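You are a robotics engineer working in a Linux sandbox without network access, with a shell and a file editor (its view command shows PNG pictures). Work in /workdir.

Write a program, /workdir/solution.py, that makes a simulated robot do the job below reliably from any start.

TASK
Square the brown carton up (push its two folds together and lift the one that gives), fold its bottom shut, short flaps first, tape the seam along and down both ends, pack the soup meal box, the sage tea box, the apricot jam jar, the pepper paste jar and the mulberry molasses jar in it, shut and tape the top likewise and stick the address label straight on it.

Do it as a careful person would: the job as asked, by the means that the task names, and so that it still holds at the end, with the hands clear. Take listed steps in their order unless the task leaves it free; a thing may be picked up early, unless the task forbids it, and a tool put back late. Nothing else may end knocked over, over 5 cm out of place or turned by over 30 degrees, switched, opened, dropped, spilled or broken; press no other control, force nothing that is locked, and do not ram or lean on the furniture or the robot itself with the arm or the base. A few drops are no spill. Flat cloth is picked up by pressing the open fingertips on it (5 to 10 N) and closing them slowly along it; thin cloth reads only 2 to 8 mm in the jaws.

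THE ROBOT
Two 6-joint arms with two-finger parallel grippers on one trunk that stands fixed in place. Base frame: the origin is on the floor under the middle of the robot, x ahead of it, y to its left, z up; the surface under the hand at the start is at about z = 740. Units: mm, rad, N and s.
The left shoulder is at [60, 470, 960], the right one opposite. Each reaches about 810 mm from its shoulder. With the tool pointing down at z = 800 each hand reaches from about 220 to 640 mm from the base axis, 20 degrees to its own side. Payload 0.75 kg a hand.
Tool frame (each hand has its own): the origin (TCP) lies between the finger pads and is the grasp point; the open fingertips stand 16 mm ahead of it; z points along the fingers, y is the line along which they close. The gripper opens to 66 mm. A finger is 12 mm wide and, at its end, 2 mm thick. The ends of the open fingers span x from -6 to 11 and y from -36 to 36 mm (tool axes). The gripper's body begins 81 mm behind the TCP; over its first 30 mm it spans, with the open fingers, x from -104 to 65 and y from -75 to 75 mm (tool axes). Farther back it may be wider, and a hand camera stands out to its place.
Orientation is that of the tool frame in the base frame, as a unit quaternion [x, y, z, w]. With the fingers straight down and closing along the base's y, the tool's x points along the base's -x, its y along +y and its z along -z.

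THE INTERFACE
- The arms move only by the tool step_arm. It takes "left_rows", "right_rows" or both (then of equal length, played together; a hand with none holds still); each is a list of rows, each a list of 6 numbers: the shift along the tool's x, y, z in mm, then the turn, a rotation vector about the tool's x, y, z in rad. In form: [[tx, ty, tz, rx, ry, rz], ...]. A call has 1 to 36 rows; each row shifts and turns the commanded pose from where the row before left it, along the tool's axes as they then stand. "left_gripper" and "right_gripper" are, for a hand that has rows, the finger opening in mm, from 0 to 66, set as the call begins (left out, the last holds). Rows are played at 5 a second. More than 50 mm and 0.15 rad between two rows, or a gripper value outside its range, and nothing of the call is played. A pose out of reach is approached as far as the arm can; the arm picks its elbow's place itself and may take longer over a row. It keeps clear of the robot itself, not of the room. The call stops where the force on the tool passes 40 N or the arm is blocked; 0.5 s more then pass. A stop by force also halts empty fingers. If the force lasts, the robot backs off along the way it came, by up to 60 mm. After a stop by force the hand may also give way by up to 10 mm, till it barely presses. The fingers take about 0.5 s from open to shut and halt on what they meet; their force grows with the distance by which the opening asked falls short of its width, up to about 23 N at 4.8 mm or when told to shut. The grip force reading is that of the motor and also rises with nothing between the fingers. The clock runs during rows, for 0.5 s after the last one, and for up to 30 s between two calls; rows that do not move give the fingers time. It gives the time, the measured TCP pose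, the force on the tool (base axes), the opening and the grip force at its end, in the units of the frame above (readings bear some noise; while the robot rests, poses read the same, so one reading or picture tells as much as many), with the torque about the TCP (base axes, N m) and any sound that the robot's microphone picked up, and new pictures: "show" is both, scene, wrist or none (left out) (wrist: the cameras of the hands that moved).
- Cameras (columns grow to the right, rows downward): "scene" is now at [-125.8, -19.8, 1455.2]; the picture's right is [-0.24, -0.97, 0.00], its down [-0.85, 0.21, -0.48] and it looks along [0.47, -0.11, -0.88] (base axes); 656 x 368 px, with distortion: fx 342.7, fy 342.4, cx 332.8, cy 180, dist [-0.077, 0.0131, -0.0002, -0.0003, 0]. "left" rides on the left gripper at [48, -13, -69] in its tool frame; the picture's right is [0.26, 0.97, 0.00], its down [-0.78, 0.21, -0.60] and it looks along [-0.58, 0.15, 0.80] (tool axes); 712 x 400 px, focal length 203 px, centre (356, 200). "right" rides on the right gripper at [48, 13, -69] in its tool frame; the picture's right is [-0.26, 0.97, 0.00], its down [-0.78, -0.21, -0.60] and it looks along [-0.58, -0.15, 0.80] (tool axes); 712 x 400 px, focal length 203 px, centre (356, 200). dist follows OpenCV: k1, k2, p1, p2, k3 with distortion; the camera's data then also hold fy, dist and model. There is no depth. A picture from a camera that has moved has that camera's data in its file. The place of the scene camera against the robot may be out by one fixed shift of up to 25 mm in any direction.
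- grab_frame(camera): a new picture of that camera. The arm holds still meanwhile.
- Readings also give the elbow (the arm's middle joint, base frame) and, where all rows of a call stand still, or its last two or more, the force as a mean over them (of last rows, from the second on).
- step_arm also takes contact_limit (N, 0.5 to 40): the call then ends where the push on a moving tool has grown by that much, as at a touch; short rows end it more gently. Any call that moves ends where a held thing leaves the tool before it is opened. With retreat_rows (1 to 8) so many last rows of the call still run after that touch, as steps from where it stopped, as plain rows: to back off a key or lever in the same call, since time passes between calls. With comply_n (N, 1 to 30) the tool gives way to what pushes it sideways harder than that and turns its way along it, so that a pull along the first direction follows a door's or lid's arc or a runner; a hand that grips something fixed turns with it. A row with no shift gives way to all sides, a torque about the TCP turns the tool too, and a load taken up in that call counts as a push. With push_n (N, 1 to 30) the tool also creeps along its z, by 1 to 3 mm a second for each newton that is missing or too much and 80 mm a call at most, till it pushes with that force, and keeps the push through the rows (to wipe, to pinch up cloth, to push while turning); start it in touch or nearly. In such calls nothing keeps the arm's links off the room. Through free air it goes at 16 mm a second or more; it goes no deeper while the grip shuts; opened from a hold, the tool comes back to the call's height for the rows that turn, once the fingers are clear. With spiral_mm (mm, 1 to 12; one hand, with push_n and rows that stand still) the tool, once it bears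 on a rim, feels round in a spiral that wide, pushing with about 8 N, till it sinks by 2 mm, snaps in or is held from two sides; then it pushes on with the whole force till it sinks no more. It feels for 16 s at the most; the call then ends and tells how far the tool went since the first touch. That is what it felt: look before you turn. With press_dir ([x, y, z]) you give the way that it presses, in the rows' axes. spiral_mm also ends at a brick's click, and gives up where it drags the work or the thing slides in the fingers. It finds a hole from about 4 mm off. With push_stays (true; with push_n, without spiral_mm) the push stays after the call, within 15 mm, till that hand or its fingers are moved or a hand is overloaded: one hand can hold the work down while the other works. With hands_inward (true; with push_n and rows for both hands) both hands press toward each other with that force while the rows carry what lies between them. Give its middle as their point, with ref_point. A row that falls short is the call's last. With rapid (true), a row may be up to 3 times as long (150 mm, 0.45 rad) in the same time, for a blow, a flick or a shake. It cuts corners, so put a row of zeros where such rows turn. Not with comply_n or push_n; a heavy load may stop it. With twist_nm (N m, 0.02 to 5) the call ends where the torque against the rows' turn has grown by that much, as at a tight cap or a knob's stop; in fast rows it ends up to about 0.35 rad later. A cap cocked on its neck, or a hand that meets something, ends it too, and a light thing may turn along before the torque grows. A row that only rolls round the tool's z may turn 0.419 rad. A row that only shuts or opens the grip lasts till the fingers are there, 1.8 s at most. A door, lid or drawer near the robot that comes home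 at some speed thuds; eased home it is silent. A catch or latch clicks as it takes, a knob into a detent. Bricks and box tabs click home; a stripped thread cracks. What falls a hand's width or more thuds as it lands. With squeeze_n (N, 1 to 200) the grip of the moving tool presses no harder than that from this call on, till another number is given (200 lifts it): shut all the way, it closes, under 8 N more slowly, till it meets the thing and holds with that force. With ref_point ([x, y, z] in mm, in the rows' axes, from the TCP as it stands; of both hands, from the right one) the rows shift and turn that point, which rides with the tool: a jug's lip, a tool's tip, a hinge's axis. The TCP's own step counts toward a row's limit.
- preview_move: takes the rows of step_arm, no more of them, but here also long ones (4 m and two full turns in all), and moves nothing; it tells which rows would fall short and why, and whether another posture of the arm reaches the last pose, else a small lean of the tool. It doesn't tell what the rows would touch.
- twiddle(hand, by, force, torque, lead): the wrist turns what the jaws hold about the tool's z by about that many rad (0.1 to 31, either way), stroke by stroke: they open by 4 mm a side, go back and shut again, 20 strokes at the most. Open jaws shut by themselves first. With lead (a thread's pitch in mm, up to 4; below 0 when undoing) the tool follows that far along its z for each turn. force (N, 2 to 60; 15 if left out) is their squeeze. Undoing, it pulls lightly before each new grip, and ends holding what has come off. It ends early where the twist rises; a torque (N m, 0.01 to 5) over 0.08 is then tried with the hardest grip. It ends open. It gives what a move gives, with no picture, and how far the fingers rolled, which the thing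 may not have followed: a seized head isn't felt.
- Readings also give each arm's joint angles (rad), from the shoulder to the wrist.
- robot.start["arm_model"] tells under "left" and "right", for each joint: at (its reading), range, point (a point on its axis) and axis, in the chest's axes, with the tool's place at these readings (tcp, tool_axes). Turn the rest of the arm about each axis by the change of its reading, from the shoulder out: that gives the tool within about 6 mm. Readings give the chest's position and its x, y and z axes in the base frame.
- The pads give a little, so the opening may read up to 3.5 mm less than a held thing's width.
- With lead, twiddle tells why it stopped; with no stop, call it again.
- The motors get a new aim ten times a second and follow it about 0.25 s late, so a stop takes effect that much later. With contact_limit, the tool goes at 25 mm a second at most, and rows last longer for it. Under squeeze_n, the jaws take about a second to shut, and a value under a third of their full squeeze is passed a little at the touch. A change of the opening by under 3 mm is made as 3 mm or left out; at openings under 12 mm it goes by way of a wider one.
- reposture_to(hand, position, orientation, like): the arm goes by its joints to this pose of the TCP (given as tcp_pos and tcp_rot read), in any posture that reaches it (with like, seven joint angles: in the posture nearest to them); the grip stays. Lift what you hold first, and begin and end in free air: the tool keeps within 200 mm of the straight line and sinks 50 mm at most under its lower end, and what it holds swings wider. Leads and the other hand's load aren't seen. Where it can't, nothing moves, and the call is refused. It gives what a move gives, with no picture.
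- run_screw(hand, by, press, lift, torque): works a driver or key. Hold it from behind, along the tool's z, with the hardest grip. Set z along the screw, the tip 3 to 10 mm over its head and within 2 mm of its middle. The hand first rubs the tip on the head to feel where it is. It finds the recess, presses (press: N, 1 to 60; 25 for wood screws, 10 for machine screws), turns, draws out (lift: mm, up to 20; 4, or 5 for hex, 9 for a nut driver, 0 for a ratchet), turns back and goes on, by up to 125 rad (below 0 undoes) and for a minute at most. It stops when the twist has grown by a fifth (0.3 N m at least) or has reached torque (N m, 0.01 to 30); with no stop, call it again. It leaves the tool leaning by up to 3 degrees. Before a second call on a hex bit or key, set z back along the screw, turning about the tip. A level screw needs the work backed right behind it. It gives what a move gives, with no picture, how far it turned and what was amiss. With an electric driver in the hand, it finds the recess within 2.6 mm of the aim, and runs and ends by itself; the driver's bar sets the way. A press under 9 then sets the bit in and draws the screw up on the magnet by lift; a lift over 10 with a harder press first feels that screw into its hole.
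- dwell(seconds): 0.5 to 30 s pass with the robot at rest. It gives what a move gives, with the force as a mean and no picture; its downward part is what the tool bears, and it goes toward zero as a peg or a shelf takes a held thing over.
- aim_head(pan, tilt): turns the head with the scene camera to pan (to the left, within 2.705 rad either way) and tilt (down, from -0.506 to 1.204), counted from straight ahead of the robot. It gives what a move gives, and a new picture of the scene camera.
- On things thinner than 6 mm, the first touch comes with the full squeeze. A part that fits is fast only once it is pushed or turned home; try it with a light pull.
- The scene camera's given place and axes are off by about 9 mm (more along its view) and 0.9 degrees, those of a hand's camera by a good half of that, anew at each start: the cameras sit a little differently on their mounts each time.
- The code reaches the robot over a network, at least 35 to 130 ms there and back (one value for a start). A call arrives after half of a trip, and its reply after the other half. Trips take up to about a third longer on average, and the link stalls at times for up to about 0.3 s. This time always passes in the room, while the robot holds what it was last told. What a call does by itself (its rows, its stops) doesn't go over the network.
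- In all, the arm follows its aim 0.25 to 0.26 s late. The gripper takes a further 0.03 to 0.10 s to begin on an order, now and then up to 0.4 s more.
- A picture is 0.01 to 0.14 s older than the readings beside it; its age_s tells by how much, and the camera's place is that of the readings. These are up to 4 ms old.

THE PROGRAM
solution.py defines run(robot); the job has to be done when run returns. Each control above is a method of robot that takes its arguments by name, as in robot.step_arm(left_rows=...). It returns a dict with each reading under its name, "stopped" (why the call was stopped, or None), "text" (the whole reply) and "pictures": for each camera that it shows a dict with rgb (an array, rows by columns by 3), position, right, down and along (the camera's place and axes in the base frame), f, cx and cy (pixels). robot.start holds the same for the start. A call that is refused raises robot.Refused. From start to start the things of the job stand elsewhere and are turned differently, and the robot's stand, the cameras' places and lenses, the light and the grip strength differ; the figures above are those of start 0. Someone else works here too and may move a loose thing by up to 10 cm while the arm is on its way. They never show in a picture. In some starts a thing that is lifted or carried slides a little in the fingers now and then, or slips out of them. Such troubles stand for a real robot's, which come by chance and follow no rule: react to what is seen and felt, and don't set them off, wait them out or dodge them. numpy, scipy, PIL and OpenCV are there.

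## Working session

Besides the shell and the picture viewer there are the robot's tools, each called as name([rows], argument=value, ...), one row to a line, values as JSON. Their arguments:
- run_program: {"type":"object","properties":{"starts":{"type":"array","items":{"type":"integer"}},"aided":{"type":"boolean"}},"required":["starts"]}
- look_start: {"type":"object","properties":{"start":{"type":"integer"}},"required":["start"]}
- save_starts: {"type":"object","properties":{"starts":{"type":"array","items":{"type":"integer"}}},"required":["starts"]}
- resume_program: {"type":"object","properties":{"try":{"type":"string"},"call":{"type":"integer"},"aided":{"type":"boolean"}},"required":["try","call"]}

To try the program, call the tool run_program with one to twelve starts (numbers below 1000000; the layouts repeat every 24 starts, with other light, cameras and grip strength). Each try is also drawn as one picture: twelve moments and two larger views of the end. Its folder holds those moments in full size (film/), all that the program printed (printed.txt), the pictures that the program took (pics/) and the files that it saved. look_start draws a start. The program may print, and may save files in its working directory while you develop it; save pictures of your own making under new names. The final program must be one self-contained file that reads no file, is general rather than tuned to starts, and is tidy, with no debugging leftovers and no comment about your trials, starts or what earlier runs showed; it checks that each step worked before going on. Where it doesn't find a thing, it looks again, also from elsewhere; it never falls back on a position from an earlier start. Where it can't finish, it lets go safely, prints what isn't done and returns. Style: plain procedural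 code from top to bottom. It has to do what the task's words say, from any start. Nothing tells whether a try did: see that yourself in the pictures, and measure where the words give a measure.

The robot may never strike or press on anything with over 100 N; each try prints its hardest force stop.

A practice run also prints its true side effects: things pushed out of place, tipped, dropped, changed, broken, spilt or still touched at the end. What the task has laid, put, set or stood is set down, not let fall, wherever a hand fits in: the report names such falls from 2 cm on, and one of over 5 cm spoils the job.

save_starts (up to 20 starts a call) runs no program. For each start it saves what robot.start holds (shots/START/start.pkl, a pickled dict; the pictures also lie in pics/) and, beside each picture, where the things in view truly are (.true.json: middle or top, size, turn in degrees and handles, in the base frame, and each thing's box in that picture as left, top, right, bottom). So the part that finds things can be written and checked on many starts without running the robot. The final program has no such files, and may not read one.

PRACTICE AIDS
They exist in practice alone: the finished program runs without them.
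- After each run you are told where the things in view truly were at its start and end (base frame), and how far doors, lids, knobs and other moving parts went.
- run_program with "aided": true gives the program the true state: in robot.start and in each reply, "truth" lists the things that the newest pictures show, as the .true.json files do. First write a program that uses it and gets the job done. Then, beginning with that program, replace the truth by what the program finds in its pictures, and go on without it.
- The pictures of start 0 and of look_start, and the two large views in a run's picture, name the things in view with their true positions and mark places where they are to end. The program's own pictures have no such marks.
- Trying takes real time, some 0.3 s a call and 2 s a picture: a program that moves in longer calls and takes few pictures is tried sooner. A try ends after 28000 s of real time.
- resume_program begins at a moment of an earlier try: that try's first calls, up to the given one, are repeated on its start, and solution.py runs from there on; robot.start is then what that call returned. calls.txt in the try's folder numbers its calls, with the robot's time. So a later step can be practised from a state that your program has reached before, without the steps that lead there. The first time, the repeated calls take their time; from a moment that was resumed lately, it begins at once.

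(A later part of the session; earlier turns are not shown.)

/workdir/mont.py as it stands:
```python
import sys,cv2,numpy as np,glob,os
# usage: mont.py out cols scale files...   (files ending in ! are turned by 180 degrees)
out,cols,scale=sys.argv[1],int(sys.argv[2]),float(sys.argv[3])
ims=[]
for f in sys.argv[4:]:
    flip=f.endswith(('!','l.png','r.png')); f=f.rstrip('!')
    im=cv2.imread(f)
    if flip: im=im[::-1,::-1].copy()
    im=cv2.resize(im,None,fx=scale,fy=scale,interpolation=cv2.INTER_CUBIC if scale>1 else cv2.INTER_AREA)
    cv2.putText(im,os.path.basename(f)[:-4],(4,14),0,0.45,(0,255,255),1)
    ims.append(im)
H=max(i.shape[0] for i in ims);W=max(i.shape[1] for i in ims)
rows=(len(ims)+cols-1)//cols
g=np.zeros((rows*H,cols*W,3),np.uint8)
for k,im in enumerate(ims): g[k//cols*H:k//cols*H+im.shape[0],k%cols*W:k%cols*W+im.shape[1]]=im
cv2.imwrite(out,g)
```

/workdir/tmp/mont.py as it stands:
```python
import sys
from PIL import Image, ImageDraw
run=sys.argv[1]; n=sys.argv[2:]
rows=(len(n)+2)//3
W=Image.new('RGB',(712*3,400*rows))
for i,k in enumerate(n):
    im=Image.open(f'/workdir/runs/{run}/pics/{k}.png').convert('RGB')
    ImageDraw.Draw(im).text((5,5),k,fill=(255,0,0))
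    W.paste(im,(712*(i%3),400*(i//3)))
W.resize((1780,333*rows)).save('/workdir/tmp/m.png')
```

```bash
cd /workdir; cat src/a_base.py src/f_close.py
```

```text
"""Square up a flat carton, tape its bottom, pack it, tape its top and label it.

Units are mm and N; angles are in degrees, except for joints and rows. A pose is a pair of
position and rotation matrix in the base frame. The joint readings are calibrated against the
cameras first, and all poses in this file are true poses.
"""
import contextlib
import itertools
import re
from types import SimpleNamespace

import cv2
import numpy as np
from scipy import ndimage
from scipy.spatial.transform import Rotation

SIDE = {'left': 1, 'right': -1}
TABLE = 740

UPPER_ARM, FOREARM, HAND, CRANK = 305.9, 300.0, 199.7, 0.1974
JOINT_RANGE = np.array([[-3.054, 3.054], [-1.815, 1.222], [0.035, 3.106],
                        [-3.054, 3.054], [-1.832, 2.199], [-3.054, 3.054]])
STIFFNESS = np.array([85, 230, 190, 45, 120, 20.0])  # N m per rad
# How far the joints sag for each metre of the wrist's and the tool's lever, and how far they trail unloaded (rad).
WRIST_SAG = np.array([0, 0.0354, 0.0246, 0, 0, 0])
TOOL_SAG = np.array([0, 0.0106, 0.0026, 0.044, 0.033, 0])
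PLAY = np.array([0.005, 0.0032, 0.0055, 0.0031, 0.0021, 0.0069])
TIP = 0, 0, 16
NO_LOAD = 0, (0, 0, 0)  # a weight, and where it hangs in the tool

state = SimpleNamespace()


class Trouble(Exception):
    """A step did not work."""


# ---------------------------------------------------------------- geometry

def vec(*values):
    return np.array(values, float)


def unit(v):
    return v / np.linalg.norm(v, axis=-1, keepdims=True)


def sin(angle):
    return np.sin(np.radians(angle))


def cos(angle):
    return np.cos(np.radians(angle))


def heading(v):
    return np.degrees(np.arctan2(v[1], v[0]))


def wrap(angle, period=360):
    return (angle + period / 2) % period - period / 2


def rot_x(angle):
    c, s = cos(angle), sin(angle)
    return np.array([[1, 0, 0], [0, c, -s], [0, s, c]])


def rot_y(angle):
    c, s = cos(angle), sin(angle)
    return np.array([[c, 0, s], [0, 1, 0], [-s, 0, c]])


def rot_z(angle):
    c, s = cos(angle), sin(angle)
    return np.array([[c, -s, 0], [s, c, 0], [0, 0, 1]])


def turn_of(matrix):
    return Rotation.from_matrix(matrix).as_rotvec()


def matrix_of(turn):
    return Rotation.from_rotvec(turn).as_matrix()


def facing(yaw, pitch=0, roll=0):
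    """Tool axes whose fingers lean from straight down toward yaw; unrolled, the camera is below."""
    return rot_z(yaw) @ rot_y(180 - pitch) @ rot_z(roll)


def tip_at(point, axes, tip=TIP):
    """The pose that has the fingertips, or another place of the tool, at a point."""
    return point - axes @ tip, axes


def shifted(pose, by):
    return pose[0] + by, pose[1]


def raised(pose, height):
    return shifted(pose, vec(0, 0, height))


def backed(pose, by):
    return shifted(pose, -by * pose[1][:, 2])


def between(a, b, part):
    return a[0] + part * (b[0] - a[0]), a[1] @ matrix_of(part * turn_of(a[1].T @ b[1]))


# ---------------------------------------------------------------- the arms

def shoulder(hand):
    return vec(60, 470 * SIDE[hand], 960)


def forward(hand, joints):
    """The tool's pose at these joint angles."""
    q = np.degrees(joints + vec(0, CRANK, -CRANK, 0, 0, 0))
    mirror = -SIDE[hand]
    upper = rot_z(mirror * q[0]) @ rot_y(q[1])
    fore = upper @ rot_y(q[2])
    axes = fore @ rot_z(mirror * q[3]) @ rot_y(q[4]) @ rot_z(mirror * q[5])
    return shoulder(hand) + UPPER_ARM * upper[:, 2] + FOREARM * fore[:, 2] + HAND * axes[:, 2], axes


def inverse(hand, pose, near=None):
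    """Joint angles for a pose, with the wrist's posture nearest to near; None if well out of reach."""
    wrist = pose[0] - HAND * pose[1][:, 2] - shoulder(hand)
    reach = np.linalg.norm(wrist)
    if not 60 < reach < UPPER_ARM + FOREARM + 14:
        return None
    pan, tilt = np.arctan2(wrist[1], wrist[0]), np.arccos(wrist[2] / reach)
    reach = min(reach, UPPER_ARM + FOREARM - 1.5)
    tilt -= np.arccos((UPPER_ARM ** 2 + reach ** 2 - FOREARM ** 2) / (2 * UPPER_ARM * reach))
    bend = np.arccos((reach ** 2 - UPPER_ARM ** 2 - FOREARM ** 2) / (2 * UPPER_ARM * FOREARM))
    m = (rot_z(np.degrees(pan)) @ rot_y(np.degrees(tilt + bend))).T @ pose[1]
    a, b, c = np.arctan2(m[1, 2], m[0, 2]), np.arccos(np.clip(m[2, 2], -1, 1)), np.arctan2(m[2, 1], -m[2, 0])
    mirror = vec(-1, 1, 1, -1, 1, -1) if hand == 'left' else 1
    plain = vec(pan, tilt - CRANK, bend + CRANK, a, b, c) * mirror
    flipped = wrap(vec(pan, tilt - CRANK, bend + CRANK, a + np.pi, -b, c + np.pi), 2 * np.pi) * mirror
    if near is None or np.abs(plain - near).sum() < np.abs(flipped - near).sum():
        return plain
    return flipped


def joint_room(joints):
    """How far the nearest joint is from its stop."""
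    if joints is None:
        return -1
    return min((joints - JOINT_RANGE[:, 0]).min(), (JOINT_RANGE[:, 1] - joints).min())


def reachable(hand, poses, near=None, room=0.1):
    """Whether the arm can follow these poses without a jump and with something to spare."""
    for k, pose in enumerate(poses):
        joints = inverse(hand, pose, near)
        if joints is None or joint_room(joints - state.errors[hand][:6]) < room or joints[2] < 0.35 + room:
            return False
        if k and np.abs(joints - near).max() > 1:
            return False
        near = joints
    return True


def joint_readings(hand):
    return np.delete(state.reply[hand + '_joint angles'], 2)


def joints_now(hand):
    return joint_readings(hand) + state.errors[hand][:6]


def pose_now(hand):
    return forward(hand, joints_now(hand))


def pose_reading(hand):
    return vec(*state.reply[hand + '_tcp_pos']), Rotation.from_quat(state.reply[hand + '_tcp_rot']).as_matrix()


def opening(hand):
    return state.reply[hand + '_gripper_width']


def levers(hand, joints, *points):
    """How points that ride with the tool move with each joint, in m per rad."""
    def places(trial):
        position, axes = forward(hand, trial)
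        return position + np.array(points) @ axes.T

    return (np.array([places(joints + 1e-5 * axis) for axis in np.eye(6)]) - places(joints)).swapaxes(0, 1) / 1e-2


def pressing(hand, pose, force, point=TIP):
    """The aim under which the soft arm, standing at pose, exerts a force at a point of the tool."""
    joints = inverse(hand, pose, joints_now(hand))
    if joints is None:
        raise Trouble(f'a place is out of the {hand} arm\'s reach')
    return forward(hand, joints + levers(hand, joints, point)[0] @ force / STIFFNESS)


def order_for(hand, joints, senses):
    """The joint readings to ask for so that the joints, turning in these senses, get to these true angles."""
    tool, wrist, load = levers(hand, joints, (0, 0, 0), (0, 0, -HAND), state.load[hand][1])[..., 2]
    sag = -(TOOL_SAG * tool + WRIST_SAG * wrist + state.load[hand][0] * load / STIFFNESS)
    return joints - state.errors[hand][:6] + state.trim[hand] - sag + senses * (PLAY + 0.45 * np.abs(sag))


# ---------------------------------------------------------------- keeping clear

def hull(pose, width=66):
    """Points on the outside of a hand."""
    half = width / 2
    points = [(x * (6 + 24 * t), y * (half + 3 + 29 * t), 16 - 82 * t)
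              for t in np.linspace(0, 1, 5) for x in (-1, 0, 1) for y in (-1, 1)]
    points += itertools.product((-22, 22), range(-75, 76, 25), (-81, -110))
    points += [(x, y, z) for x, z in ((45, -66), (68, -78), (72, -105)) for y in (-35, 0, 35)]
    points += itertools.product((-60, -104), (-15, 15), (-86, -125))
    points += itertools.product((-40, 40), (-40, 40), (-150, -200, -240))
    return pose[0] + np.array(points) @ pose[1].T


def block(middle, yaw, half, top):
    """An upright block on the table."""
    return SimpleNamespace(middle=vec(*middle[:2], 0), yaw=yaw, half=vec(*half), top=top)


def beside(points, thing):
    """How far points lie from a block, seen from above."""
    return (np.abs((points - thing.middle) @ rot_z(thing.yaw))[..., :2] - thing.half).max(-1)


def gap(points, thing):
    return np.maximum(beside(points, thing), points[:, 2] - thing.top).min()


def clearance(points, but=()):
    """The least distance of these points from the known things."""
    return min(gap(points, thing) for name, thing in state.things.items() if name not in but)


# ---------------------------------------------------------------- moving

def call(control, **arguments):
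    reply = getattr(state.robot, control)(**arguments)
    if 'time_s' in reply:
        state.reply = reply
        state.sounds += ' '.join(re.findall(r'heard: (.*)', reply['text'])) + ' '
    return reply


def lay_out(ways, step, turn):
    """Cut the ways of both hands into poses that lie one row apart."""
    paths = {hand: [state.aim[hand]] for hand in ways}
    for ends in zip(*ways.values()):
        legs = [(paths[hand][-1], end) for hand, end in zip(ways, ends)]
        rows = max(max(np.linalg.norm(b[0] - a[0]) / step, np.linalg.norm(turn_of(a[1].T @ b[1])) / turn)
                   for a, b in legs)
        for hand, (a, b) in zip(ways, legs):
            paths[hand] += [between(a, b, part) for part in np.linspace(0, 1, int(rows) + 2)[1:]]
    return paths


def orders_for(hand, path):
    """For each pose of a path: the pose to ask for, and the senses in which the joints turn there."""
    joints, orders = inverse(hand, path[0], joints_now(hand)), [(state.order[hand], state.senses[hand])]
    for pose in path[1:]:
        before, joints = joints, inverse(hand, pose, joints)
        if joints is None or joint_room(joints - state.errors[hand][:6]) < 0.02:
            raise Trouble(f'a place is out of the {hand} arm\'s reach')
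        senses = np.clip(orders[-1][1] + (joints - (joints if before is None else before)) / 0.002, -1, 1)
        orders.append((forward(hand, order_for(hand, joints, senses)), senses))
    return orders


def move(ways, step=30, turn=0.09, wait=0, grip=None, **options):
    """Move hands through poses ({hand: pose or list of poses}); tells why it stopped, if it did."""
    ways = {hand: [way] if isinstance(way, tuple) else list(way) for hand, way in ways.items()}
    paths = {hand: path + path[-1:] * wait for hand, path in lay_out(ways, step, turn).items()}
    orders = {hand: orders_for(hand, path) for hand, path in paths.items()}
    rows = {hand: np.array([np.r_[a[1].T @ (b[0] - a[0]), turn_of(a[1].T @ b[1])]
                            for (a, _), (b, _) in itertools.pairwise(orders[hand])]) for hand in ways}
    if (np.linalg.norm(np.vstack(list(rows.values())).reshape(-1, 2, 3), axis=2) > (49, 0.148)).any():
        if step < 2:
            raise Trouble('a way leads through a kink of the arm')
        return move(ways, step / 2, turn / 2, wait, grip, **options)
    for hand in ways if grip is not None else ():
        options[hand + '_gripper'] = grip
    count = len(next(iter(paths.values()))) - 1
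    for first in range(0, count, 36):
        last = min(first + 36, count)
        options.update({hand + '_rows': rows[hand][first:last].tolist() for hand in ways})
        leads = {hand: state.order[hand][0] - pose_reading(hand)[0] for hand in ways}
        reply = call('step_arm', **options)
        for hand in ways:
            state.aim[hand], (state.order[hand], state.senses[hand]) = paths[hand][last], orders[hand][last]
            if reply['stopped']:
                note_stop(hand, orders[hand][first:last + 1], leads[hand], reply)
        if reply['stopped']:
            if 'left the tool' not in reply['stopped'] or any(state.load[hand][0] for hand in ways):
                return reply['stopped']
            # A flap has slipped from between empty fingers: go on with the rest of the way.
            done = min(count, first + int(re.search(r'in row (\d+)', reply['text']).group(1)) + 1)
            return move({hand: path[done:] for hand, path in paths.items()}, step * 1.01, turn * 1.01)
    return None


def note_stop(hand, orders, lead, reply):
    """Work out where the robot's command, which began a call with this lead on the tool, lies after a stop."""
    state.aim[hand], state.order[hand] = pose_now(hand), forward(hand, order_for(hand, joints_now(hand), 0))
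    row = re.search(r'in row (\d+)', reply['text'])
    if row:
        k = min(int(row.group(1)), len(orders) - 1)
        (a, _), (b, state.senses[hand]) = orders[k - 1], orders[k]
        if 'on the row\'s line' in reply['text']:
            along = b[0] - a[0]
            state.order[hand] = between(a, b, (pose_reading(hand)[0] + lead - a[0]) @ along / max(along @ along, 1e-6))


def go(hand, way, **options):
    return move({hand: way}, **options)


def nudge(hand, by, **options):
    return go(hand, shifted(state.aim[hand], vec(*by)), **options)


def set_grip(hand, width, **options):
    return go(hand, state.aim[hand], grip=width, wait=3, **options)


def touch_down(hand, pose, force=6):
    """Lower a hand onto what lies under it at about this pose; tells how much higher that was."""
    go(hand, raised(pose, 22), step=15)
    settle(hand)
    go(hand, raised(pose, 12), step=4)
    if not go(hand, raised(pose, -25), step=3, contact_limit=force):
        raise Trouble(f'the {hand} hand found nothing to bear on')
    return pose_now(hand)[0][2] - pose[0][2]


def settle(hand, within=2):
    """In free air, work off what the arm still lags behind its aim."""
    for _ in range(3):
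        if np.abs(state.aim[hand][0] - pose_now(hand)[0]).max() < within:
            break
        short = inverse(hand, state.aim[hand], joints_now(hand)) - joints_now(hand)
        state.trim[hand] = state.trim[hand] + np.clip(short, -0.02, 0.02) * (short * state.senses[hand] > 0)
        state.senses[hand] = np.where(np.abs(short) > 0.002, np.sign(short), state.senses[hand])
        go(hand, state.aim[hand], wait=1)


def swing(hand, joints, halvings=3):
    """Go to these joint angles, all joints together."""
    state.trim[hand] = np.zeros(6)
    senses = np.sign(joints - joints_now(hand))
    order = np.clip(order_for(hand, joints, senses), *JOINT_RANGE.T)
    position, axes = forward(hand, order)
    try:
        call('reposture_to', hand=hand, position=position.tolist(), like=np.insert(order, 2, 0).tolist(),
             orientation=Rotation.from_matrix(axes).as_quat().tolist())
        state.aim[hand], state.order[hand], state.senses[hand] = forward(hand, joints), (position, axes), senses
    except state.robot.Refused:
        if halvings:
            swing(hand, (joints_now(hand) + joints) / 2, halvings - 1)
            swing(hand, joints, halvings - 1)
        elif go(hand, forward(hand, joints), step=10):
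            raise Trouble(f'the {hand} arm finds no way') from None


def travel(hand, pose, near=None):
    """Take an empty hand to a pose, over whatever stands in between."""
    start, end = joints_now(hand), inverse(hand, pose, near)
    if end is None or joint_room(end - state.errors[hand][:6]) < 0.01:
        raise Trouble(f'a place is out of the {hand} arm\'s reach')
    wanted = min(30, *(clearance(hull(forward(hand, joints))) - 5 for joints in (start, end)))
    routes = [[start, end]]
    for lift in (0.15, 0.3, 0.5, 0.7):
        up = vec(0, -lift, 0, 0, 0, 0)
        routes += [[start, (start + end) / 2 + up, end], [start, start + up, end + up, end]]

    def room(route):
        return min(clearance(hull(forward(hand, a + part * (b - a))))
                   for a, b in itertools.pairwise(route) for part in np.linspace(0, 1, 16))

    route = next((route for route in routes if room(route) >= wanted), None) or max(routes, key=room)
    for joints in route[1:]:
        swing(hand, joints)


def park(*hands):
    """Take hands out of the scene camera's view of the table."""
    for hand in hands:
        travel(hand, (vec(230, 540 * SIDE[hand], 1080), facing(20 * SIDE[hand], 15)))


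# ---------------------------------------------------------------- folding the flaps

NEAR, LEFT, FAR, RIGHT = range(4)
SPREAD, FOLDED = vec(-55, -55, -55, -55), vec(52, 88, 52, 88)


def flap_aim(hand, rim, side, angle, radius, axes, off=6, force=0, shift=(0, 0, 0), tip=TIP):
    """A hand's aim with a fingertip off a flap's outer face, this far from the hinge, pushing inward."""
    frame, outward, up = rot_z(state.carton[2]), rot_z(180 - 90 * side)[:, 0], vec(0, 0, 1)
    hinge = rim * up + (112 * outward - 3.5 * up if side in (LEFT, RIGHT) else 77 * outward)
    normal = cos(angle) * outward + sin(angle) * up
    point = hinge + radius * (cos(angle) * up - sin(angle) * outward) + off * normal + shift
    return pressing(hand, tip_at(placed(point, *state.carton), frame @ axes, tip), -force * frame @ normal, tip)


def spread_flaps():
    """Bend the top flaps outward, pair by pair, to make room for the hand."""
    _, angles = locate_carton(TOP_RIM, loose=10)
    for sides, last, force in (({'left': LEFT, 'right': RIGHT}, -102, 3), ({'left': NEAR, 'right': FAR}, -90, 6)):
        def aim(hand, angle, push=0, height=0):
            return raised(flap_aim(hand, TOP_RIM, sides[hand], angle, 56, facing(-90 * SIDE[hand], 28), -4, -push), height)

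        def both(*stages, **options):
            move({hand: [aim(hand, *stage) for stage in stages] for hand in SIDE}, **options)

        first = max(angles[side] for side in sides.values()) + 20
        for hand in SIDE:
            travel(hand, shifted(aim(hand, first, 0, 80), vec(0, 45 * SIDE[hand], 0)))
            set_grip(hand, 0)
        both((first, 0, 50), (first,), step=15); peek()
        both((first - 15,), *((angle, force) for angle in np.linspace(first - 30, last, 8)), step=9); peek()
        both((-70,), (-45,), (-20,), (0, 0, 70), step=15)
    park('left', 'right')
    locate_carton(TOP_RIM, SPREAD, loose=10)


def short_aim(hand, rim, angle, off=6, force=0, x=-48, roll=0, width=66):
    """A hand's aim with one finger on the short flap at its end; as it rolls, the other comes over the near flap."""
    s, radius = SIDE[hand], np.interp(angle, (-50, 0, 50, 95), (60, 66, 66, 36)) + 0.3 * max(0, off - 8)
    return flap_aim(hand, rim, LEFT if hand == 'left' else RIGHT, angle, radius, facing(-90 * s, 60 + roll / 12, -s * roll),
                    off, force, (x, 0, 0), (0, s * width / 2, 16))


def fold_short_flaps(rim, angles):
    """Fold the short flaps with one finger each, and with the other fingers the near flap, which pins them."""
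    def both(*stages, **options):
        if move({hand: [short_aim(hand, rim, first[hand] + part * (95 - first[hand]), *rest) for part, *rest in stages]
                 for hand in SIDE}, **options):
            raise Trouble('the short flaps do not go down')

    first = {'left': angles[LEFT], 'right': angles[RIGHT]}
    for hand in SIDE:
        travel(hand, raised(short_aim(hand, rim, first[hand], 45), 40))
        set_grip(hand, 66)
    both((0, 45), (0, 8), *((part, 6, min(5, 7 * part)) for part in np.linspace(0.1, 1, 10)), step=9); peek()
    both(*((1, 5, 4, x, roll, 50) for x, roll in ((-47, 15), (-46, 45), (-43, 70), (-40, 90))), grip=50); peek()
    for x, width in ((-36, 36), (-34, 26)):
        both((1, 5, 4, x, 90, width), grip=width, step=3, wait=2); peek()


def leave_short_flap(hand, rim):
    """Draw a hand out from among the flaps; tells if it came free at once, without dragging the carton along."""
    for width in (40, 54):
        go(hand, short_aim(hand, rim, 95, 7, 0, -34, 90, width), grip=width, step=5, wait=2)
    for tries, out in enumerate((60, 35, 35)):
        nudge(hand, (0, SIDE[hand] * out, 3), step=12)
        set_grip(hand, 0)
        if opening(hand) < 2:
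            nudge(hand, (0, SIDE[hand] * (15 if tries else 40), 85), step=15)
            return tries == 0
        set_grip(hand, 66)
    raise Trouble('the carton clings to the fingers')


def long_aim(hand, rim, angle, off=6, force=0):
    """The left hand's aim on the near flap, or the right hand's on the far one."""
    side = NEAR if hand == 'left' else FAR
    radius = np.interp(angle, (30, 90), (60, 48)) + 0.6 * max(0, off - 8)
    askew = np.interp(angle, (-50, 0), (-61, -50)) - np.interp(state.carton[0], (345, 410), (0, 18)) * (side == FAR)
    return flap_aim(hand, rim, side, angle, radius, facing(90 * side + askew, 48), off, force, (0, 40 * (side == NEAR), 0))


def bend_long_flaps(rim, angles, last, force):
    """Push long flaps inward from these angles, given as {hand: angle}."""
    for hand, first in angles.items():
        travel(hand, raised(long_aim(hand, rim, first, 35), 50))
        set_grip(hand, 0)
    move({hand: [long_aim(hand, rim, first, off) for off in (35, 8)] for hand, first in angles.items()}, step=12)
    if move({hand: [long_aim(hand, rim, angle, 6, min(force, 6)) for angle in np.linspace(first, last, 10)[1:]]
             + [long_aim(hand, rim, last, 6, force)] for hand, first in angles.items()}, step=9):
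        raise Trouble('the long flaps do not go down')


def leave_long_flaps(rim, angle):
    """Let the long flaps spring back by easing off from this angle."""
    stages = (angle - 20, 6), (angle - 40, 8), (angle - 55, 25)
    move({hand: [long_aim(hand, rim, *stage) for stage in stages] for hand in SIDE}, step=12)
    move({hand: raised(state.aim[hand], 50) for hand in SIDE})
    park('left', 'right')


def fold_shut(rim):
    """Fold the short flaps and then the long ones, which spring back half way."""
    angles = OPEN
    if rim == TOP_RIM:
        _, angles = locate_carton(rim, SPREAD, loose=10)
        bend_long_flaps(rim, {'left': angles[NEAR], 'right': angles[FAR]}, 7, 2)
        leave_long_flaps(rim, 7)
        angles = angles * (0, 1, 0, 1) - (14, 0, 20, 0)
    _, angles = locate_carton(rim, angles, loose=6)
    fold_short_flaps(rim, angles)
    if leave_short_flap('right', rim):
        bend_long_flaps(rim, {'right': angles[FAR]}, 91, 14); peek()
        leave_short_flap('left', rim); peek()
        bend_long_flaps(rim, {'left': 30 + angles[NEAR]}, 91, 6); peek()
    else:  # the left hand has lost its hold on the carton
        leave_short_flap('left', rim)
        park('left', 'right')
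        angles = vec(30 + angles[NEAR], 85, angles[FAR], 85)
        straighten_carton(rim, angles)
        _, angles = locate_carton(rim, angles, loose=6)
        bend_long_flaps(rim, {'left': angles[NEAR], 'right': angles[FAR]}, 91, 8); peek()
    call('dwell', seconds=30)
    leave_long_flaps(rim, 90)
    locate_carton(rim, FOLDED)
```

```bash
cd /workdir; python3 tmp/mont.py 194_start86 489_left 498_left 501_left 504_scene 508_left 511_left 526_scene 530_left 545_scene; sed -n 480,530p runs/194_start86/calls.txt | cut -c1-200; cat tmp/whole.py; cat dev/harness.py
```

```text
480 910.7 s step_arm
481 912.2 s step_arm
482 913.6 s step_arm
483 915.4 s step_arm
484 917.8 s reposture_to
485 917.9 s grab_frame
486 920.6 s reposture_to
487 922.1 s step_arm
488 923.2 s dwell
489 923.2 s grab_frame
490 924.5 s step_arm
491 925.5 s step_arm
492 927.6 s step_arm
493 929.2 s step_arm
494 935.1 s step_arm
495 935.8 s step_arm
496 936.8 s step_arm
497 937.7 s step_arm
498 938.7 s step_arm
499 939.8 s step_arm
500 941.4 s step_arm
501 942.9 s step_arm
502 944.6 s step_arm
503 947.2 s reposture_to
504 947.3 s grab_frame
505 950.2 s reposture_to
506 951.6 s step_arm
507 952.6 s dwell
508 952.7 s grab_frame
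509 954.0 s step_arm
510 954.9 s step_arm
511 955.9 s step_arm
512 956.8 s step_arm
513 959.0 s step_arm
514 960.5 s step_arm
515 966.4 s step_arm
516 967.1 s step_arm
517 968.1 s step_arm
518 969.2 s step_arm
519 970.8 s step_arm
520 972.1 s step_arm
521 973.9 s step_arm
522 976.5 s reposture_to
523 976.5 s grab_frame
524 979.5 s reposture_to
525 980.9 s step_arm
526 981.9 s dwell
527 982.0 s grab_frame
528 983.3 s step_arm
529 984.2 s step_arm
530 986.4 s step_arm
import sys; sys.path.insert(0,'/workdir/dev')
from harness import *
def run(robot):
    begin(robot); steps(*FROM()); say(*D.marks)
"""development only: loads src/*.py as one module, logs, checkpoints"""
import sys,glob,os,pickle,json,types,time,traceback,re
import numpy as np, cv2
np.set_printoptions(precision=1,suppress=True,linewidth=220)
def build():
    s=''.join(open(f).read() for f in sorted(glob.glob('/workdir/src/*.py')))
    return re.sub(r'(?m)^ *note\(.*\n','',s.replace('; peek()',''))
m=types.ModuleType('main'); sys.modules['main']=m
for f in sorted(glob.glob('/workdir/src/*.py')): exec(compile(open(f).read(),f,'exec'),m.__dict__)
from main import *
D=types.SimpleNamespace(marks=[],n=0,truth={},fresh=[],verbose=False,log=None)
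def T(n): return D.truth[n]
def C(n): return vec(*D.truth[n]['centre'])
def tsum():
    out=[]
    for t in D.fresh:
        n=t['name'].replace('brown carton','C')
        if 'moves' in t:
            if abs(t['now'])>1.5: out.append(n[2:].replace('bottom flap','B').replace('top flap','T').replace(' ','').replace('wall','W').replace('front','f').replace('back','b').replace('left','l').replace('right','r')+'%d'%t['now'])
        elif n=='C': out.append('C%s y%d t%d'%([int(x) for x in t['centre']],t['yaw'],t['tilt']))
    return ' '.join(sorted(out))
def say(*a):
    print(*a); D.log.write(' '.join(map(str,a))+'\n')
def note(*a): D.log.write(' '.join(map(str,a))+'\n')
class Proxy:
    def __init__(s,r): s.r=r; s.start=r.start; s.Refused=r.Refused
    def __getattr__(s,name):
        def f(**k):
            who=[x.name for x in traceback.extract_stack()[:-1] if '/src/' in x.filename and x.name not in('call','move','go','<lambda>')]
            D.n+=1
            try: r=getattr(s.r,name)(**k)
            except s.r.Refused as e: D.n-=1; note('#%d REFUSED'%D.n,who,str(e)[:200]); raise
            if r.get('truth') is not None and r.get('pictures'):
                D.fresh=r['truth']; D.truth.update({t['name']:t for t in r['truth']})
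            rd=r if 'time_s' in r else state.reply
            for c,p in (r.get('pictures') or {}).items():
                cv2.imwrite(f'im/{D.n:03d}{c[0]}.png',p['rgb'][:,:,::-1])
                pickle.dump(dict(data={a:b for a,b in p.items() if a!='rgb'},read={a:b for a,b in rd.items() if a not in('pictures','truth','arm_model')},truth=r.get('truth'),known=dict(D.truth),errors=state.errors,things=state.things,gains=state.gains),open(f'im/{D.n:03d}{c[0]}.pkl','wb'))
            line='#%d %s'%(D.n,'.'.join(who[-2:]) or name)
            for h in SIDE:
                if h+'_rows' in k or k.get('hand')==h:
                    p=forward(h,np.delete(rd[h+'_joint angles'],2)+state.errors[h][:6])[0]
                    line+=' %s%s F%s w%.0f'%(h[0],p.round().astype(int),np.round(rd[h+'_ft_force']).astype(int),rd[h+'_gripper_width'])
            line+=''.join(' '+l for l in r['text'].split('\n') if l.startswith('heard'))
            if r.get('stopped'): line+=' STOP '+str(r['stopped'])[:70]
            if r.get('pictures'): line+=' '+tsum()
            odd=r.get('stopped') and 'as much as was asked' not in r['text']
            (say if odd or (D.verbose and name!='dwell') else note)(line)
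            return r
        return f
def checkpoint(name):
    d={k:v for k,v in vars(state).items() if k not in('robot','reply')}
    pickle.dump(dict(state=d,n=D.n,truth=D.truth,t=state.reply['time_s'],q=np.r_[joint_readings('left'),joint_readings('right')]),open('st/%04d.pkl'%D.n,'wb'))
    note('== %s: call %d'%(name,D.n)); D.marks.append('%s %d'%(name,D.n))
def START(robot): return os.path.basename(os.getcwd()).split('_')[-1]
def begin(robot,verbose=False):
    os.makedirs('im',exist_ok=True); os.makedirs('st',exist_ok=True); D.log=open('log.txt','w',buffering=1); D.verbose=verbose
    m.start_up(Proxy(robot)); D.n=0
    D.truth={t['name']:t for t in robot.start.get('truth') or []}
    if robot.start['time_s']>0:
        q=np.r_[joint_readings('left'),joint_readings('right')]
        for f in sorted(glob.glob('/workdir/runs/*/st/*.pkl'),reverse=True):
            if int(f.split('/')[3][:3])<79: continue
            s=pickle.load(open(f,'rb'))
            if abs(s['t']-robot.start['time_s'])<4 and ('_'+START(robot)+'/') in f and np.abs(s['q']-q).max()<0.06 and s.get('start',START(robot))==START(robot):
                vars(state).update(s['state']); D.n=s['n']; D.truth=s['truth']
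                L=[l.split() for l in open(f.split('/st/')[0]+'/calls.txt') if l[0].isdigit()]
                D.n=int(min(L,key=lambda l:abs(float(l[1])-robot.start['time_s'])+0.001*abs(int(l[0])-s['n']))[0]); return
        raise SystemExit('no checkpoint %s %s %s'%(robot.start['time_s'],q.round(2).tolist(),os.getcwd()))
def steps(*fs):
    for f in fs:
        f,*a=f if isinstance(f,tuple) else (f,)
        t=time.process_time()
        try: f(*a)
        except Exception as e:
            say('FAILED',f.__name__,repr(e),[(x.name,x.lineno) for x in traceback.extract_tb(e.__traceback__)][1:]); checkpoint('failed'); look(); return False
        checkpoint(f.__name__)
    return True
def away():
    state.robot.r.aim_head(pan=2.6,tilt=-0.4)
def load(f):
    """offline: a saved picture as a view"""
    d=pickle.load(open(f[:-4]+'.pkl','rb')); name={'s':'scene','l':'left','r':'right'}[f[-5]]
    class R:
        def grab_frame(s,camera): return dict(d['read'],pictures={name:dict(d['data'],rgb=cv2.imread(f)[:,:,::-1])})
        def dwell(s,**k): return d['read']
    state.sounds=''; state.robot=R(); state.reply=d['read']; state.errors=d['errors']; state.things=d['things']; D.truth=d['known']; D.fresh=d['truth'] or []
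    if d.get('gains'): state.gains=dict(d['gains'])
    elif getattr(D,'dir',None)!=os.path.dirname(f): state.gains={}
    D.dir=os.path.dirname(f)
    return look(name)
def bgr(v): return np.uint8(np.clip(v.shot.rgb[:,:,::-1],0,255)).copy()
def sheet(ims,cols,scale=1,name='/workdir/tmp/m.png'):
    ims=[cv2.resize(i,None,fx=scale,fy=scale,interpolation=cv2.INTER_AREA if scale<1 else cv2.INTER_CUBIC) for i in ims]
    H,Wd=max(i.shape[0] for i in ims),max(i.shape[1] for i in ims); ims=[np.pad(i,((0,H-i.shape[0]),(0,Wd-i.shape[1]),(0,0))) for i in ims]
    ims+=[ims[0]*0]*(-len(ims)%cols); cv2.imwrite(name,np.vstack([np.hstack(ims[i:i+cols]) for i in range(0,len(ims),cols)]))
def dots(im,v,P,col=(0,255,255),s=1):
    for u in project(v,np.reshape(P,(-1,3)))*s:
        if 0<=u[0]<im.shape[1] and 0<=u[1]<im.shape[0]: im[int(u[1]),int(u[0])]=col
def pics(run,pat='*'): return sorted(glob.glob('/workdir/runs/%s/im/%s.png'%(run,pat)))
def terr():
    """errors of the noted places against the truth"""
    out=[]
    for n,p in state.places.items():
        k={'flat carton':'brown carton','tape gun':'red tape gun','label':'address label'}.get(n,n)
        if k not in D.truth: continue
        t=T(k); c=vec(*(t['handles'][0] if 'gun' in k else t['centre'])); e=p[:2]-c[:2]
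        a=wrap(p[2]-t['yaw']-(90 if n in('flat carton','label') else 0),180)
        out.append('%s(%.0f,%.0f%s)'%(n[:4],*e,'' if 'jar' in n else ',%.0f'%a))
    return ' '.join(out)

_move=m.move
def _logged(ways,*a,**k):
    r=_move(ways,*a,**k)
    note('      lag',*[(pose_now(h)[0]-state.aim[h][0]).round().astype(int) for h in ways])
    if getattr(D,'trace',None): D.trace(ways)
    return r
m.move=move=_logged

def cerr():
    """the noted carton place against the truth"""
    F={t['name'][13:]:t for t in D.fresh if t['name'].startswith('brown carton ')}
    if 'inside' in F and D.truth['brown carton'] in D.fresh:
        t=D.truth['brown carton']; c=vec(*(F['inside']['top'] if t['tilt']>45 else t['centre']))
        return 'cerr %s'%np.round([*(state.carton[:2]-c[:2]),wrap(state.carton[2]-t['yaw']-90,180)],1)
    return 'cerr ?'
_locate=m.locate_carton
def _loc(*a,**k):
    r=_locate(*a,**k); note('      carton',state.carton.round(),'skew %.0f'%r[0],r[1].round(),cerr()); return r
m.locate_carton=locate_carton=_loc

def gun_truth():
    """gun frame at the handle's middle, in the tool, from the truth"""
    t=T('red tape gun'); p,R=pose_now('right')
    hc=R.T@(vec(*t['handles'][0])-p); d=unit(R.T@(vec(*t['centre'])-vec(*t['handles'][0])))
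    y=vec(0,1,0); z=unit(np.cross(d,y)); n=np.cross(z,d); a=np.arctan2(17,90.7)
    x=d*np.cos(a)-n*np.sin(a); G=np.column_stack([x,np.cross(z,x),z])
    return hc,G
def gun_say():
    if not any(t['name']=='red tape gun' for t in D.fresh): return 'no gun'
    h,G=gun_truth(); return 'gun %s pitch %.1f give %.1f roller %s'%(h.round(1),np.degrees(np.arctan2(G[0,0],G[2,0])),np.degrees(np.arcsin(G[1,0])),(h+G@ROLLER).round())

def true_carton():
    F={t['name'][13:]:t for t in D.truth.values() if t['name'].startswith('brown carton ')}
    t=T('brown carton'); yaw=wrap(t['yaw']+90,180); c=vec(*t['centre'][:2],0)
    return vec(*(c+np.sign(state.carton[0]-c[0])*rot_z(yaw)@vec(77,0,0))[:2],yaw)
def gun_trace(rim,both=False):
    def f(ways):
        if len(ways)<2: return
        heard=[l for l in state.reply['text'].split('\n') if l.startswith('heard')]; w=opening('right'); rp=state.reply
        look(); fr=D.fresh
        out='#%d %s'%(D.n,' '.join(heard)[7:])
        if any(t['name']=='red tape gun' for t in D.fresh):
            c=true_carton(); h,G=gun_truth(); p,R=pose_now('right'); Z=rot_z(c[2]); o=Z.T@(p+R@(h+G@ROLLER)-vec(*c[:2],rim)); a=(Z.T@R@G)[:,0]
            gs=gun_seat(*state.gun); e=Z.T@(p+R@(gs[0]+gs[1]@ROLLER)-vec(*state.carton[:2],rim)); e[0]-=state.seam_ahead
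            out+=' u%.0f z%.0f x%.0f (thinks %.0f) lean%.0f tilt%.0f give%.0f pitch%.0f'%(-o[1],o[2],o[0],e[0],np.degrees(np.arctan2(a[1],-a[2])),np.degrees(np.arcsin(a[0])),-np.degrees(np.arcsin(G[1,0])),np.degrees(np.arctan2(G[0,0],G[2,0])))
        say(out,' '.join(x for x in tsum().split() if x[:2] in('bB','bT')))
        if both: look('right')
    D.trace=f

m.note=note
m.peek=lambda: look() if D.truth and getattr(D,'peek',True) else None
def FROM(name='get_ready',to=None):
    J=[tuple(j[1:]) for j in m.JOB]; names=[f[0].__name__+''.join('_%s'%str(a)[:4] for a in f[1:2]) for f in J]
    return J[names.index(name):names.index(to)+1 if to else None]
def adopt(robot,f,n):
    """begin from a moment with no checkpoint, with the state of checkpoint f"""
    os.makedirs('im',exist_ok=True); os.makedirs('st',exist_ok=True); D.log=open('log.txt','w',buffering=1)
    m.start_up(Proxy(robot)); s=pickle.load(open(f,'rb')); vars(state).update(s['state']); D.n=n; D.truth=s['truth']
    for h in SIDE: state.aim[h]=pose_now(h); state.order[h]=forward(h,order_for(h,joints_now(h),0))
```

View /workdir/tmp/m.png

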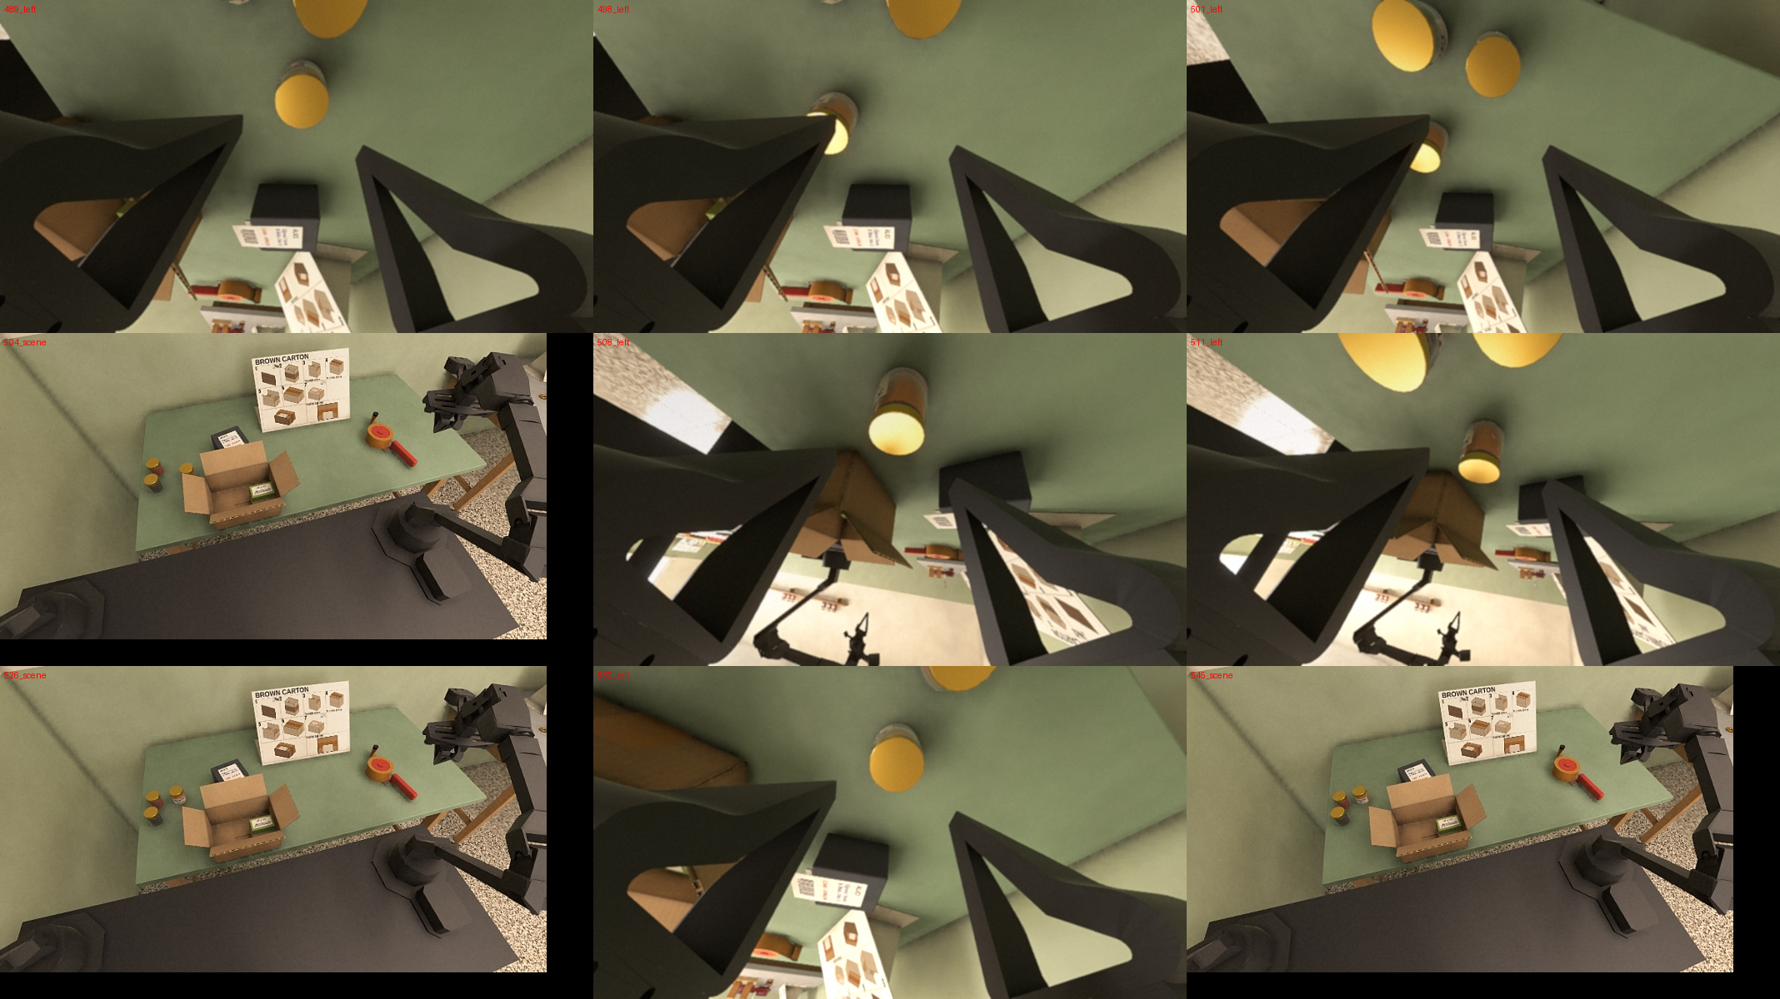

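```bash
cd /workdir; cat src/z_run.py src/d_carton.py; ls runs/194_start86/pics | grep png | tr '\n' ' '
```

```text
# ---------------------------------------------------------------- the job

def start_up(robot):
    state.robot, state.reply, state.places, state.gains = robot, robot.start, {}, {}
    state.sounds = ''
    state.things = {'unknown': block((450, 0), 0, (250, 900), TABLE + 80), 'stand': block((100, 0), 0, (100, 700), 835)}
    state.errors = {'scene': np.zeros(7), 'left': np.zeros(12), 'right': np.zeros(12)}
    state.aim, state.order, state.senses, state.trim, state.load = {}, {}, {}, {}, {}
    for hand in SIDE:
        state.aim[hand], state.order[hand], state.load[hand] = pose_now(hand), pose_reading(hand), NO_LOAD
        state.senses[hand], state.trim[hand] = np.zeros(6), np.zeros(6)


def get_ready():
    park('left', 'right')
    call('aim_head', pan=-0.25, tilt=0.93)


def stand_bottom_up():
    stand_up(BOTTOM_RIM, max(345, state.table_front + 92), -198)


def stand_top_up():
    stand_up(TOP_RIM, np.clip(state.table_front + 90, 348, 366), PACKING_Y)


def let_go():
    """Put down what the hands hold and take them clear."""
    for hand in SIDE:
        with contextlib.suppress(Trouble, state.robot.Refused):
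            if state.load[hand][0] == GUN_WEIGHT:
                go(hand, raised(pose_now(hand), np.clip(1150 - pose_now(hand)[0][2], 0, 120)), step=15)
                put_gun_back()
        with contextlib.suppress(Trouble, state.robot.Refused):
            if state.load[hand][0]:
                go(hand, raised(pose_now(hand), TABLE + 20 - pose_now(hand)[0][2]), step=5, contact_limit=8)
        state.load[hand] = NO_LOAD
        call('step_arm', **{hand + '_rows': [[0] * 6] * 3 + [[0, 0, -20, 0, 0, 0]] * 4, hand + '_gripper': 66})


# What a step is there for, the step, and its arguments.
JOB = [
    ('find the things', get_ready), ('find the things', calibrate), ('find the things', survey),
    ('make room for the carton', clear_goods),
    ('square the carton up', square_up), ('square the carton up', stand_bottom_up),
    ('fold the bottom shut', fold_shut, BOTTOM_RIM), ('tape the bottom', tape, BOTTOM_RIM),
    ('turn the carton over', turn_over), ('turn the carton over', stand_top_up), ('spread the top flaps', spread_flaps),
    *((f'pack the {name}', pack, name) for name in GOODS),
    ('shut the top', slide_carton, ['left'], TOP_RIM, -180, SPREAD), ('shut the top', fold_shut, TOP_RIM),
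    ('tape the top', tape, TOP_RIM), ('stick the label on', stick_label)]


def run(robot):
    start_up(robot)
    for done, (_, step, *arguments) in enumerate(JOB):
        try:
            step(*arguments)
        except Exception as trouble:  # whatever it is, the hands must let go safely
            let_go()
            print(f'Stopped: {trouble}. Not done:', ', '.join(dict.fromkeys(aim for aim, *_ in JOB[done:])) + '.')
            return
    print('The carton is taped at both ends, packed and labelled.')


# ---------------------------------------------------------------- seeing the open carton

BOTTOM_RIM, TOP_RIM = TABLE + 177, TABLE + 101  # the long flaps' hinges when that end is up
OPEN, SHUT = vec(0, 0, 0, 0), vec(90, 90, 90, 90)  # angles of the near, left, far and right flap
LYING = None


def carton_faces(rim, upper, lower, skew):
    """The standing carton with these flap angles at its ends or, with no rim, the carton on its side."""
    ring = np.array([(x * cos(skew), y + x * sin(skew), 0) for x, y in ((-78, -113), (-78, 113), (78, 113), (78, -113))])
    faces = []
    for k, (a, b) in enumerate(zip(ring, np.roll(ring, -1, 0))):
        along, hinge = unit(b - a), vec(0, 0, 47 if k % 2 else 50.5)
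        faces.append((a - hinge, b - hinge, b + hinge, a + hinge))
        for sign, angle in ((1, upper[k]), (-1, lower[k])):
            flap = 77 * (sin(angle) * np.cross(along, vec(0, 0, 1)) + vec(0, 0, sign * cos(angle)))
            c, d = a + 4 * along + sign * hinge, b - 4 * along + sign * hinge
            faces.append((c, d, d + flap, c + flap))
    if rim is LYING:
        return np.array(faces) @ rot_y(-90).T + vec(0, 78 * sin(skew), TABLE + 78.5 * cos(skew))
    return np.array(faces) + vec(0, 0, rim - 50.5)


def match_carton(view, faces, guess):
    """Roughly where near guess these faces best cover cardboard and leave the table free."""
    rgb = view.shot.rgb
    worth = np.float32(shows(rgb, CARD) | shows(rgb, TAPE)) - np.float32(shows(rgb, GREEN))
    middle, best = vec(*guess[:2], faces[..., 2].mean()), (-np.inf, guess)
    for turn in range(-30, 31, 10):
        cover = np.float32(silhouette(view, placed(faces, *guess[:2], guess[2] + turn)))
        score = cv2.matchTemplate(np.pad(worth, 70), cover, cv2.TM_CCORR) / np.sqrt(cover.sum()) - 0.05 * abs(turn)
        shift = vec(*np.unravel_index(score.argmax(), score.shape))[::-1] - 70
        if score.max() > best[0]:
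            best = score.max(), vec(*on_level(view, project(view, middle) + shift, middle[2])[:2], guess[2] + turn)
    return best[1]


def note_carton(top, spread=0):
    state.things['carton'] = block(state.carton, state.carton[2], (80 + spread, 115 + spread), top)


def locate_carton(rim, upper=OPEN, lower=None, loose=3):
    """Measure the carton's place; tells its skew and the angles of its upper flaps, which may be loose degrees off."""
    def model(figures):
        return [(view, placed(carton_faces(rim, figures[4:], lower, figures[3]), *figures[:3]), CARD_IN_ANY_LIGHT)]

    lower = (SHUT if rim == TOP_RIM else OPEN) if lower is None else lower
    for view in views_from_elsewhere():
        guess = match_carton(view, carton_faces(rim, upper, lower, 0), state.carton)
        figures, share = max((fit(model, (*guess, 0, *upper), (15, 15, 8, 15 if rim is LYING else 3, *[loose] * 4), reaches)
                              for reaches in ((16, 9, 5, 3), (7, 5, 3))), key=lambda result: result[1])
        note('      share %.2f' % share)
        if share > (0.5 if view.shot.name == 'scene' else 0.75):
            state.carton = figures[:3]
            faces = carton_faces(rim, figures[4:], lower, figures[3]).reshape(-1, 3)
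            low, high = faces.min(0), faces.max(0)
            state.things['carton'] = block(placed((low + high) / 2, *state.carton), figures[2], (high - low)[:2] / 2, high[2])
            return figures[3], figures[4:]
    raise Trouble('the carton is not as it should be')
000_left.png 000_right.png 000_scene.png 003_scene.png 004_scene.png 007_left.png 011_left.png 014_left.png 018_left.png 021_left.png 025_left.png 028_left.png 033_right.png 037_right.png 040_right.png 044_right.png 047_right.png 051_right.png 054_right.png 057_scene.png 061_left.png 079_scene.png 084_left.png 099_scene.png 103_left.png 118_scene.png 122_left.png 138_scene.png 141_right.png 155_scene.png 159_left.png 178_scene.png 181_scene.png 193_scene.png 213_scene.png 232_scene.png 249_scene.png 268_scene.png 292_scene.png 302_scene.png 338_scene.png 339_scene.png 343_right.png 353_right.png 354_scene.png 359_scene.png 363_right.png 367_right.png 378_right.png 388_right.png 395_scene.png 396_scene.png 400_left.png 405_right.png 407_scene.png 408_scene.png 421_scene.png 431_scene.png 448_scene.png 452_left.png 464_scene.png 465_scene.png 466_scene.png 470_left.png 483_scene.png 484_scene.png 485_scene.png 489_left.png 498_left.png 501_left.png 504_scene.png 508_left.png 511_left.png 526_scene.png 530_left.png 545_scene.png 549_left.png 564_scene.png 568_left.png 582_scene.png 586_left.png 599_scene.png 603_left.png 615_scene.png 619_left.png 634_scene.png 638_left.png 653_scene.png 
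```

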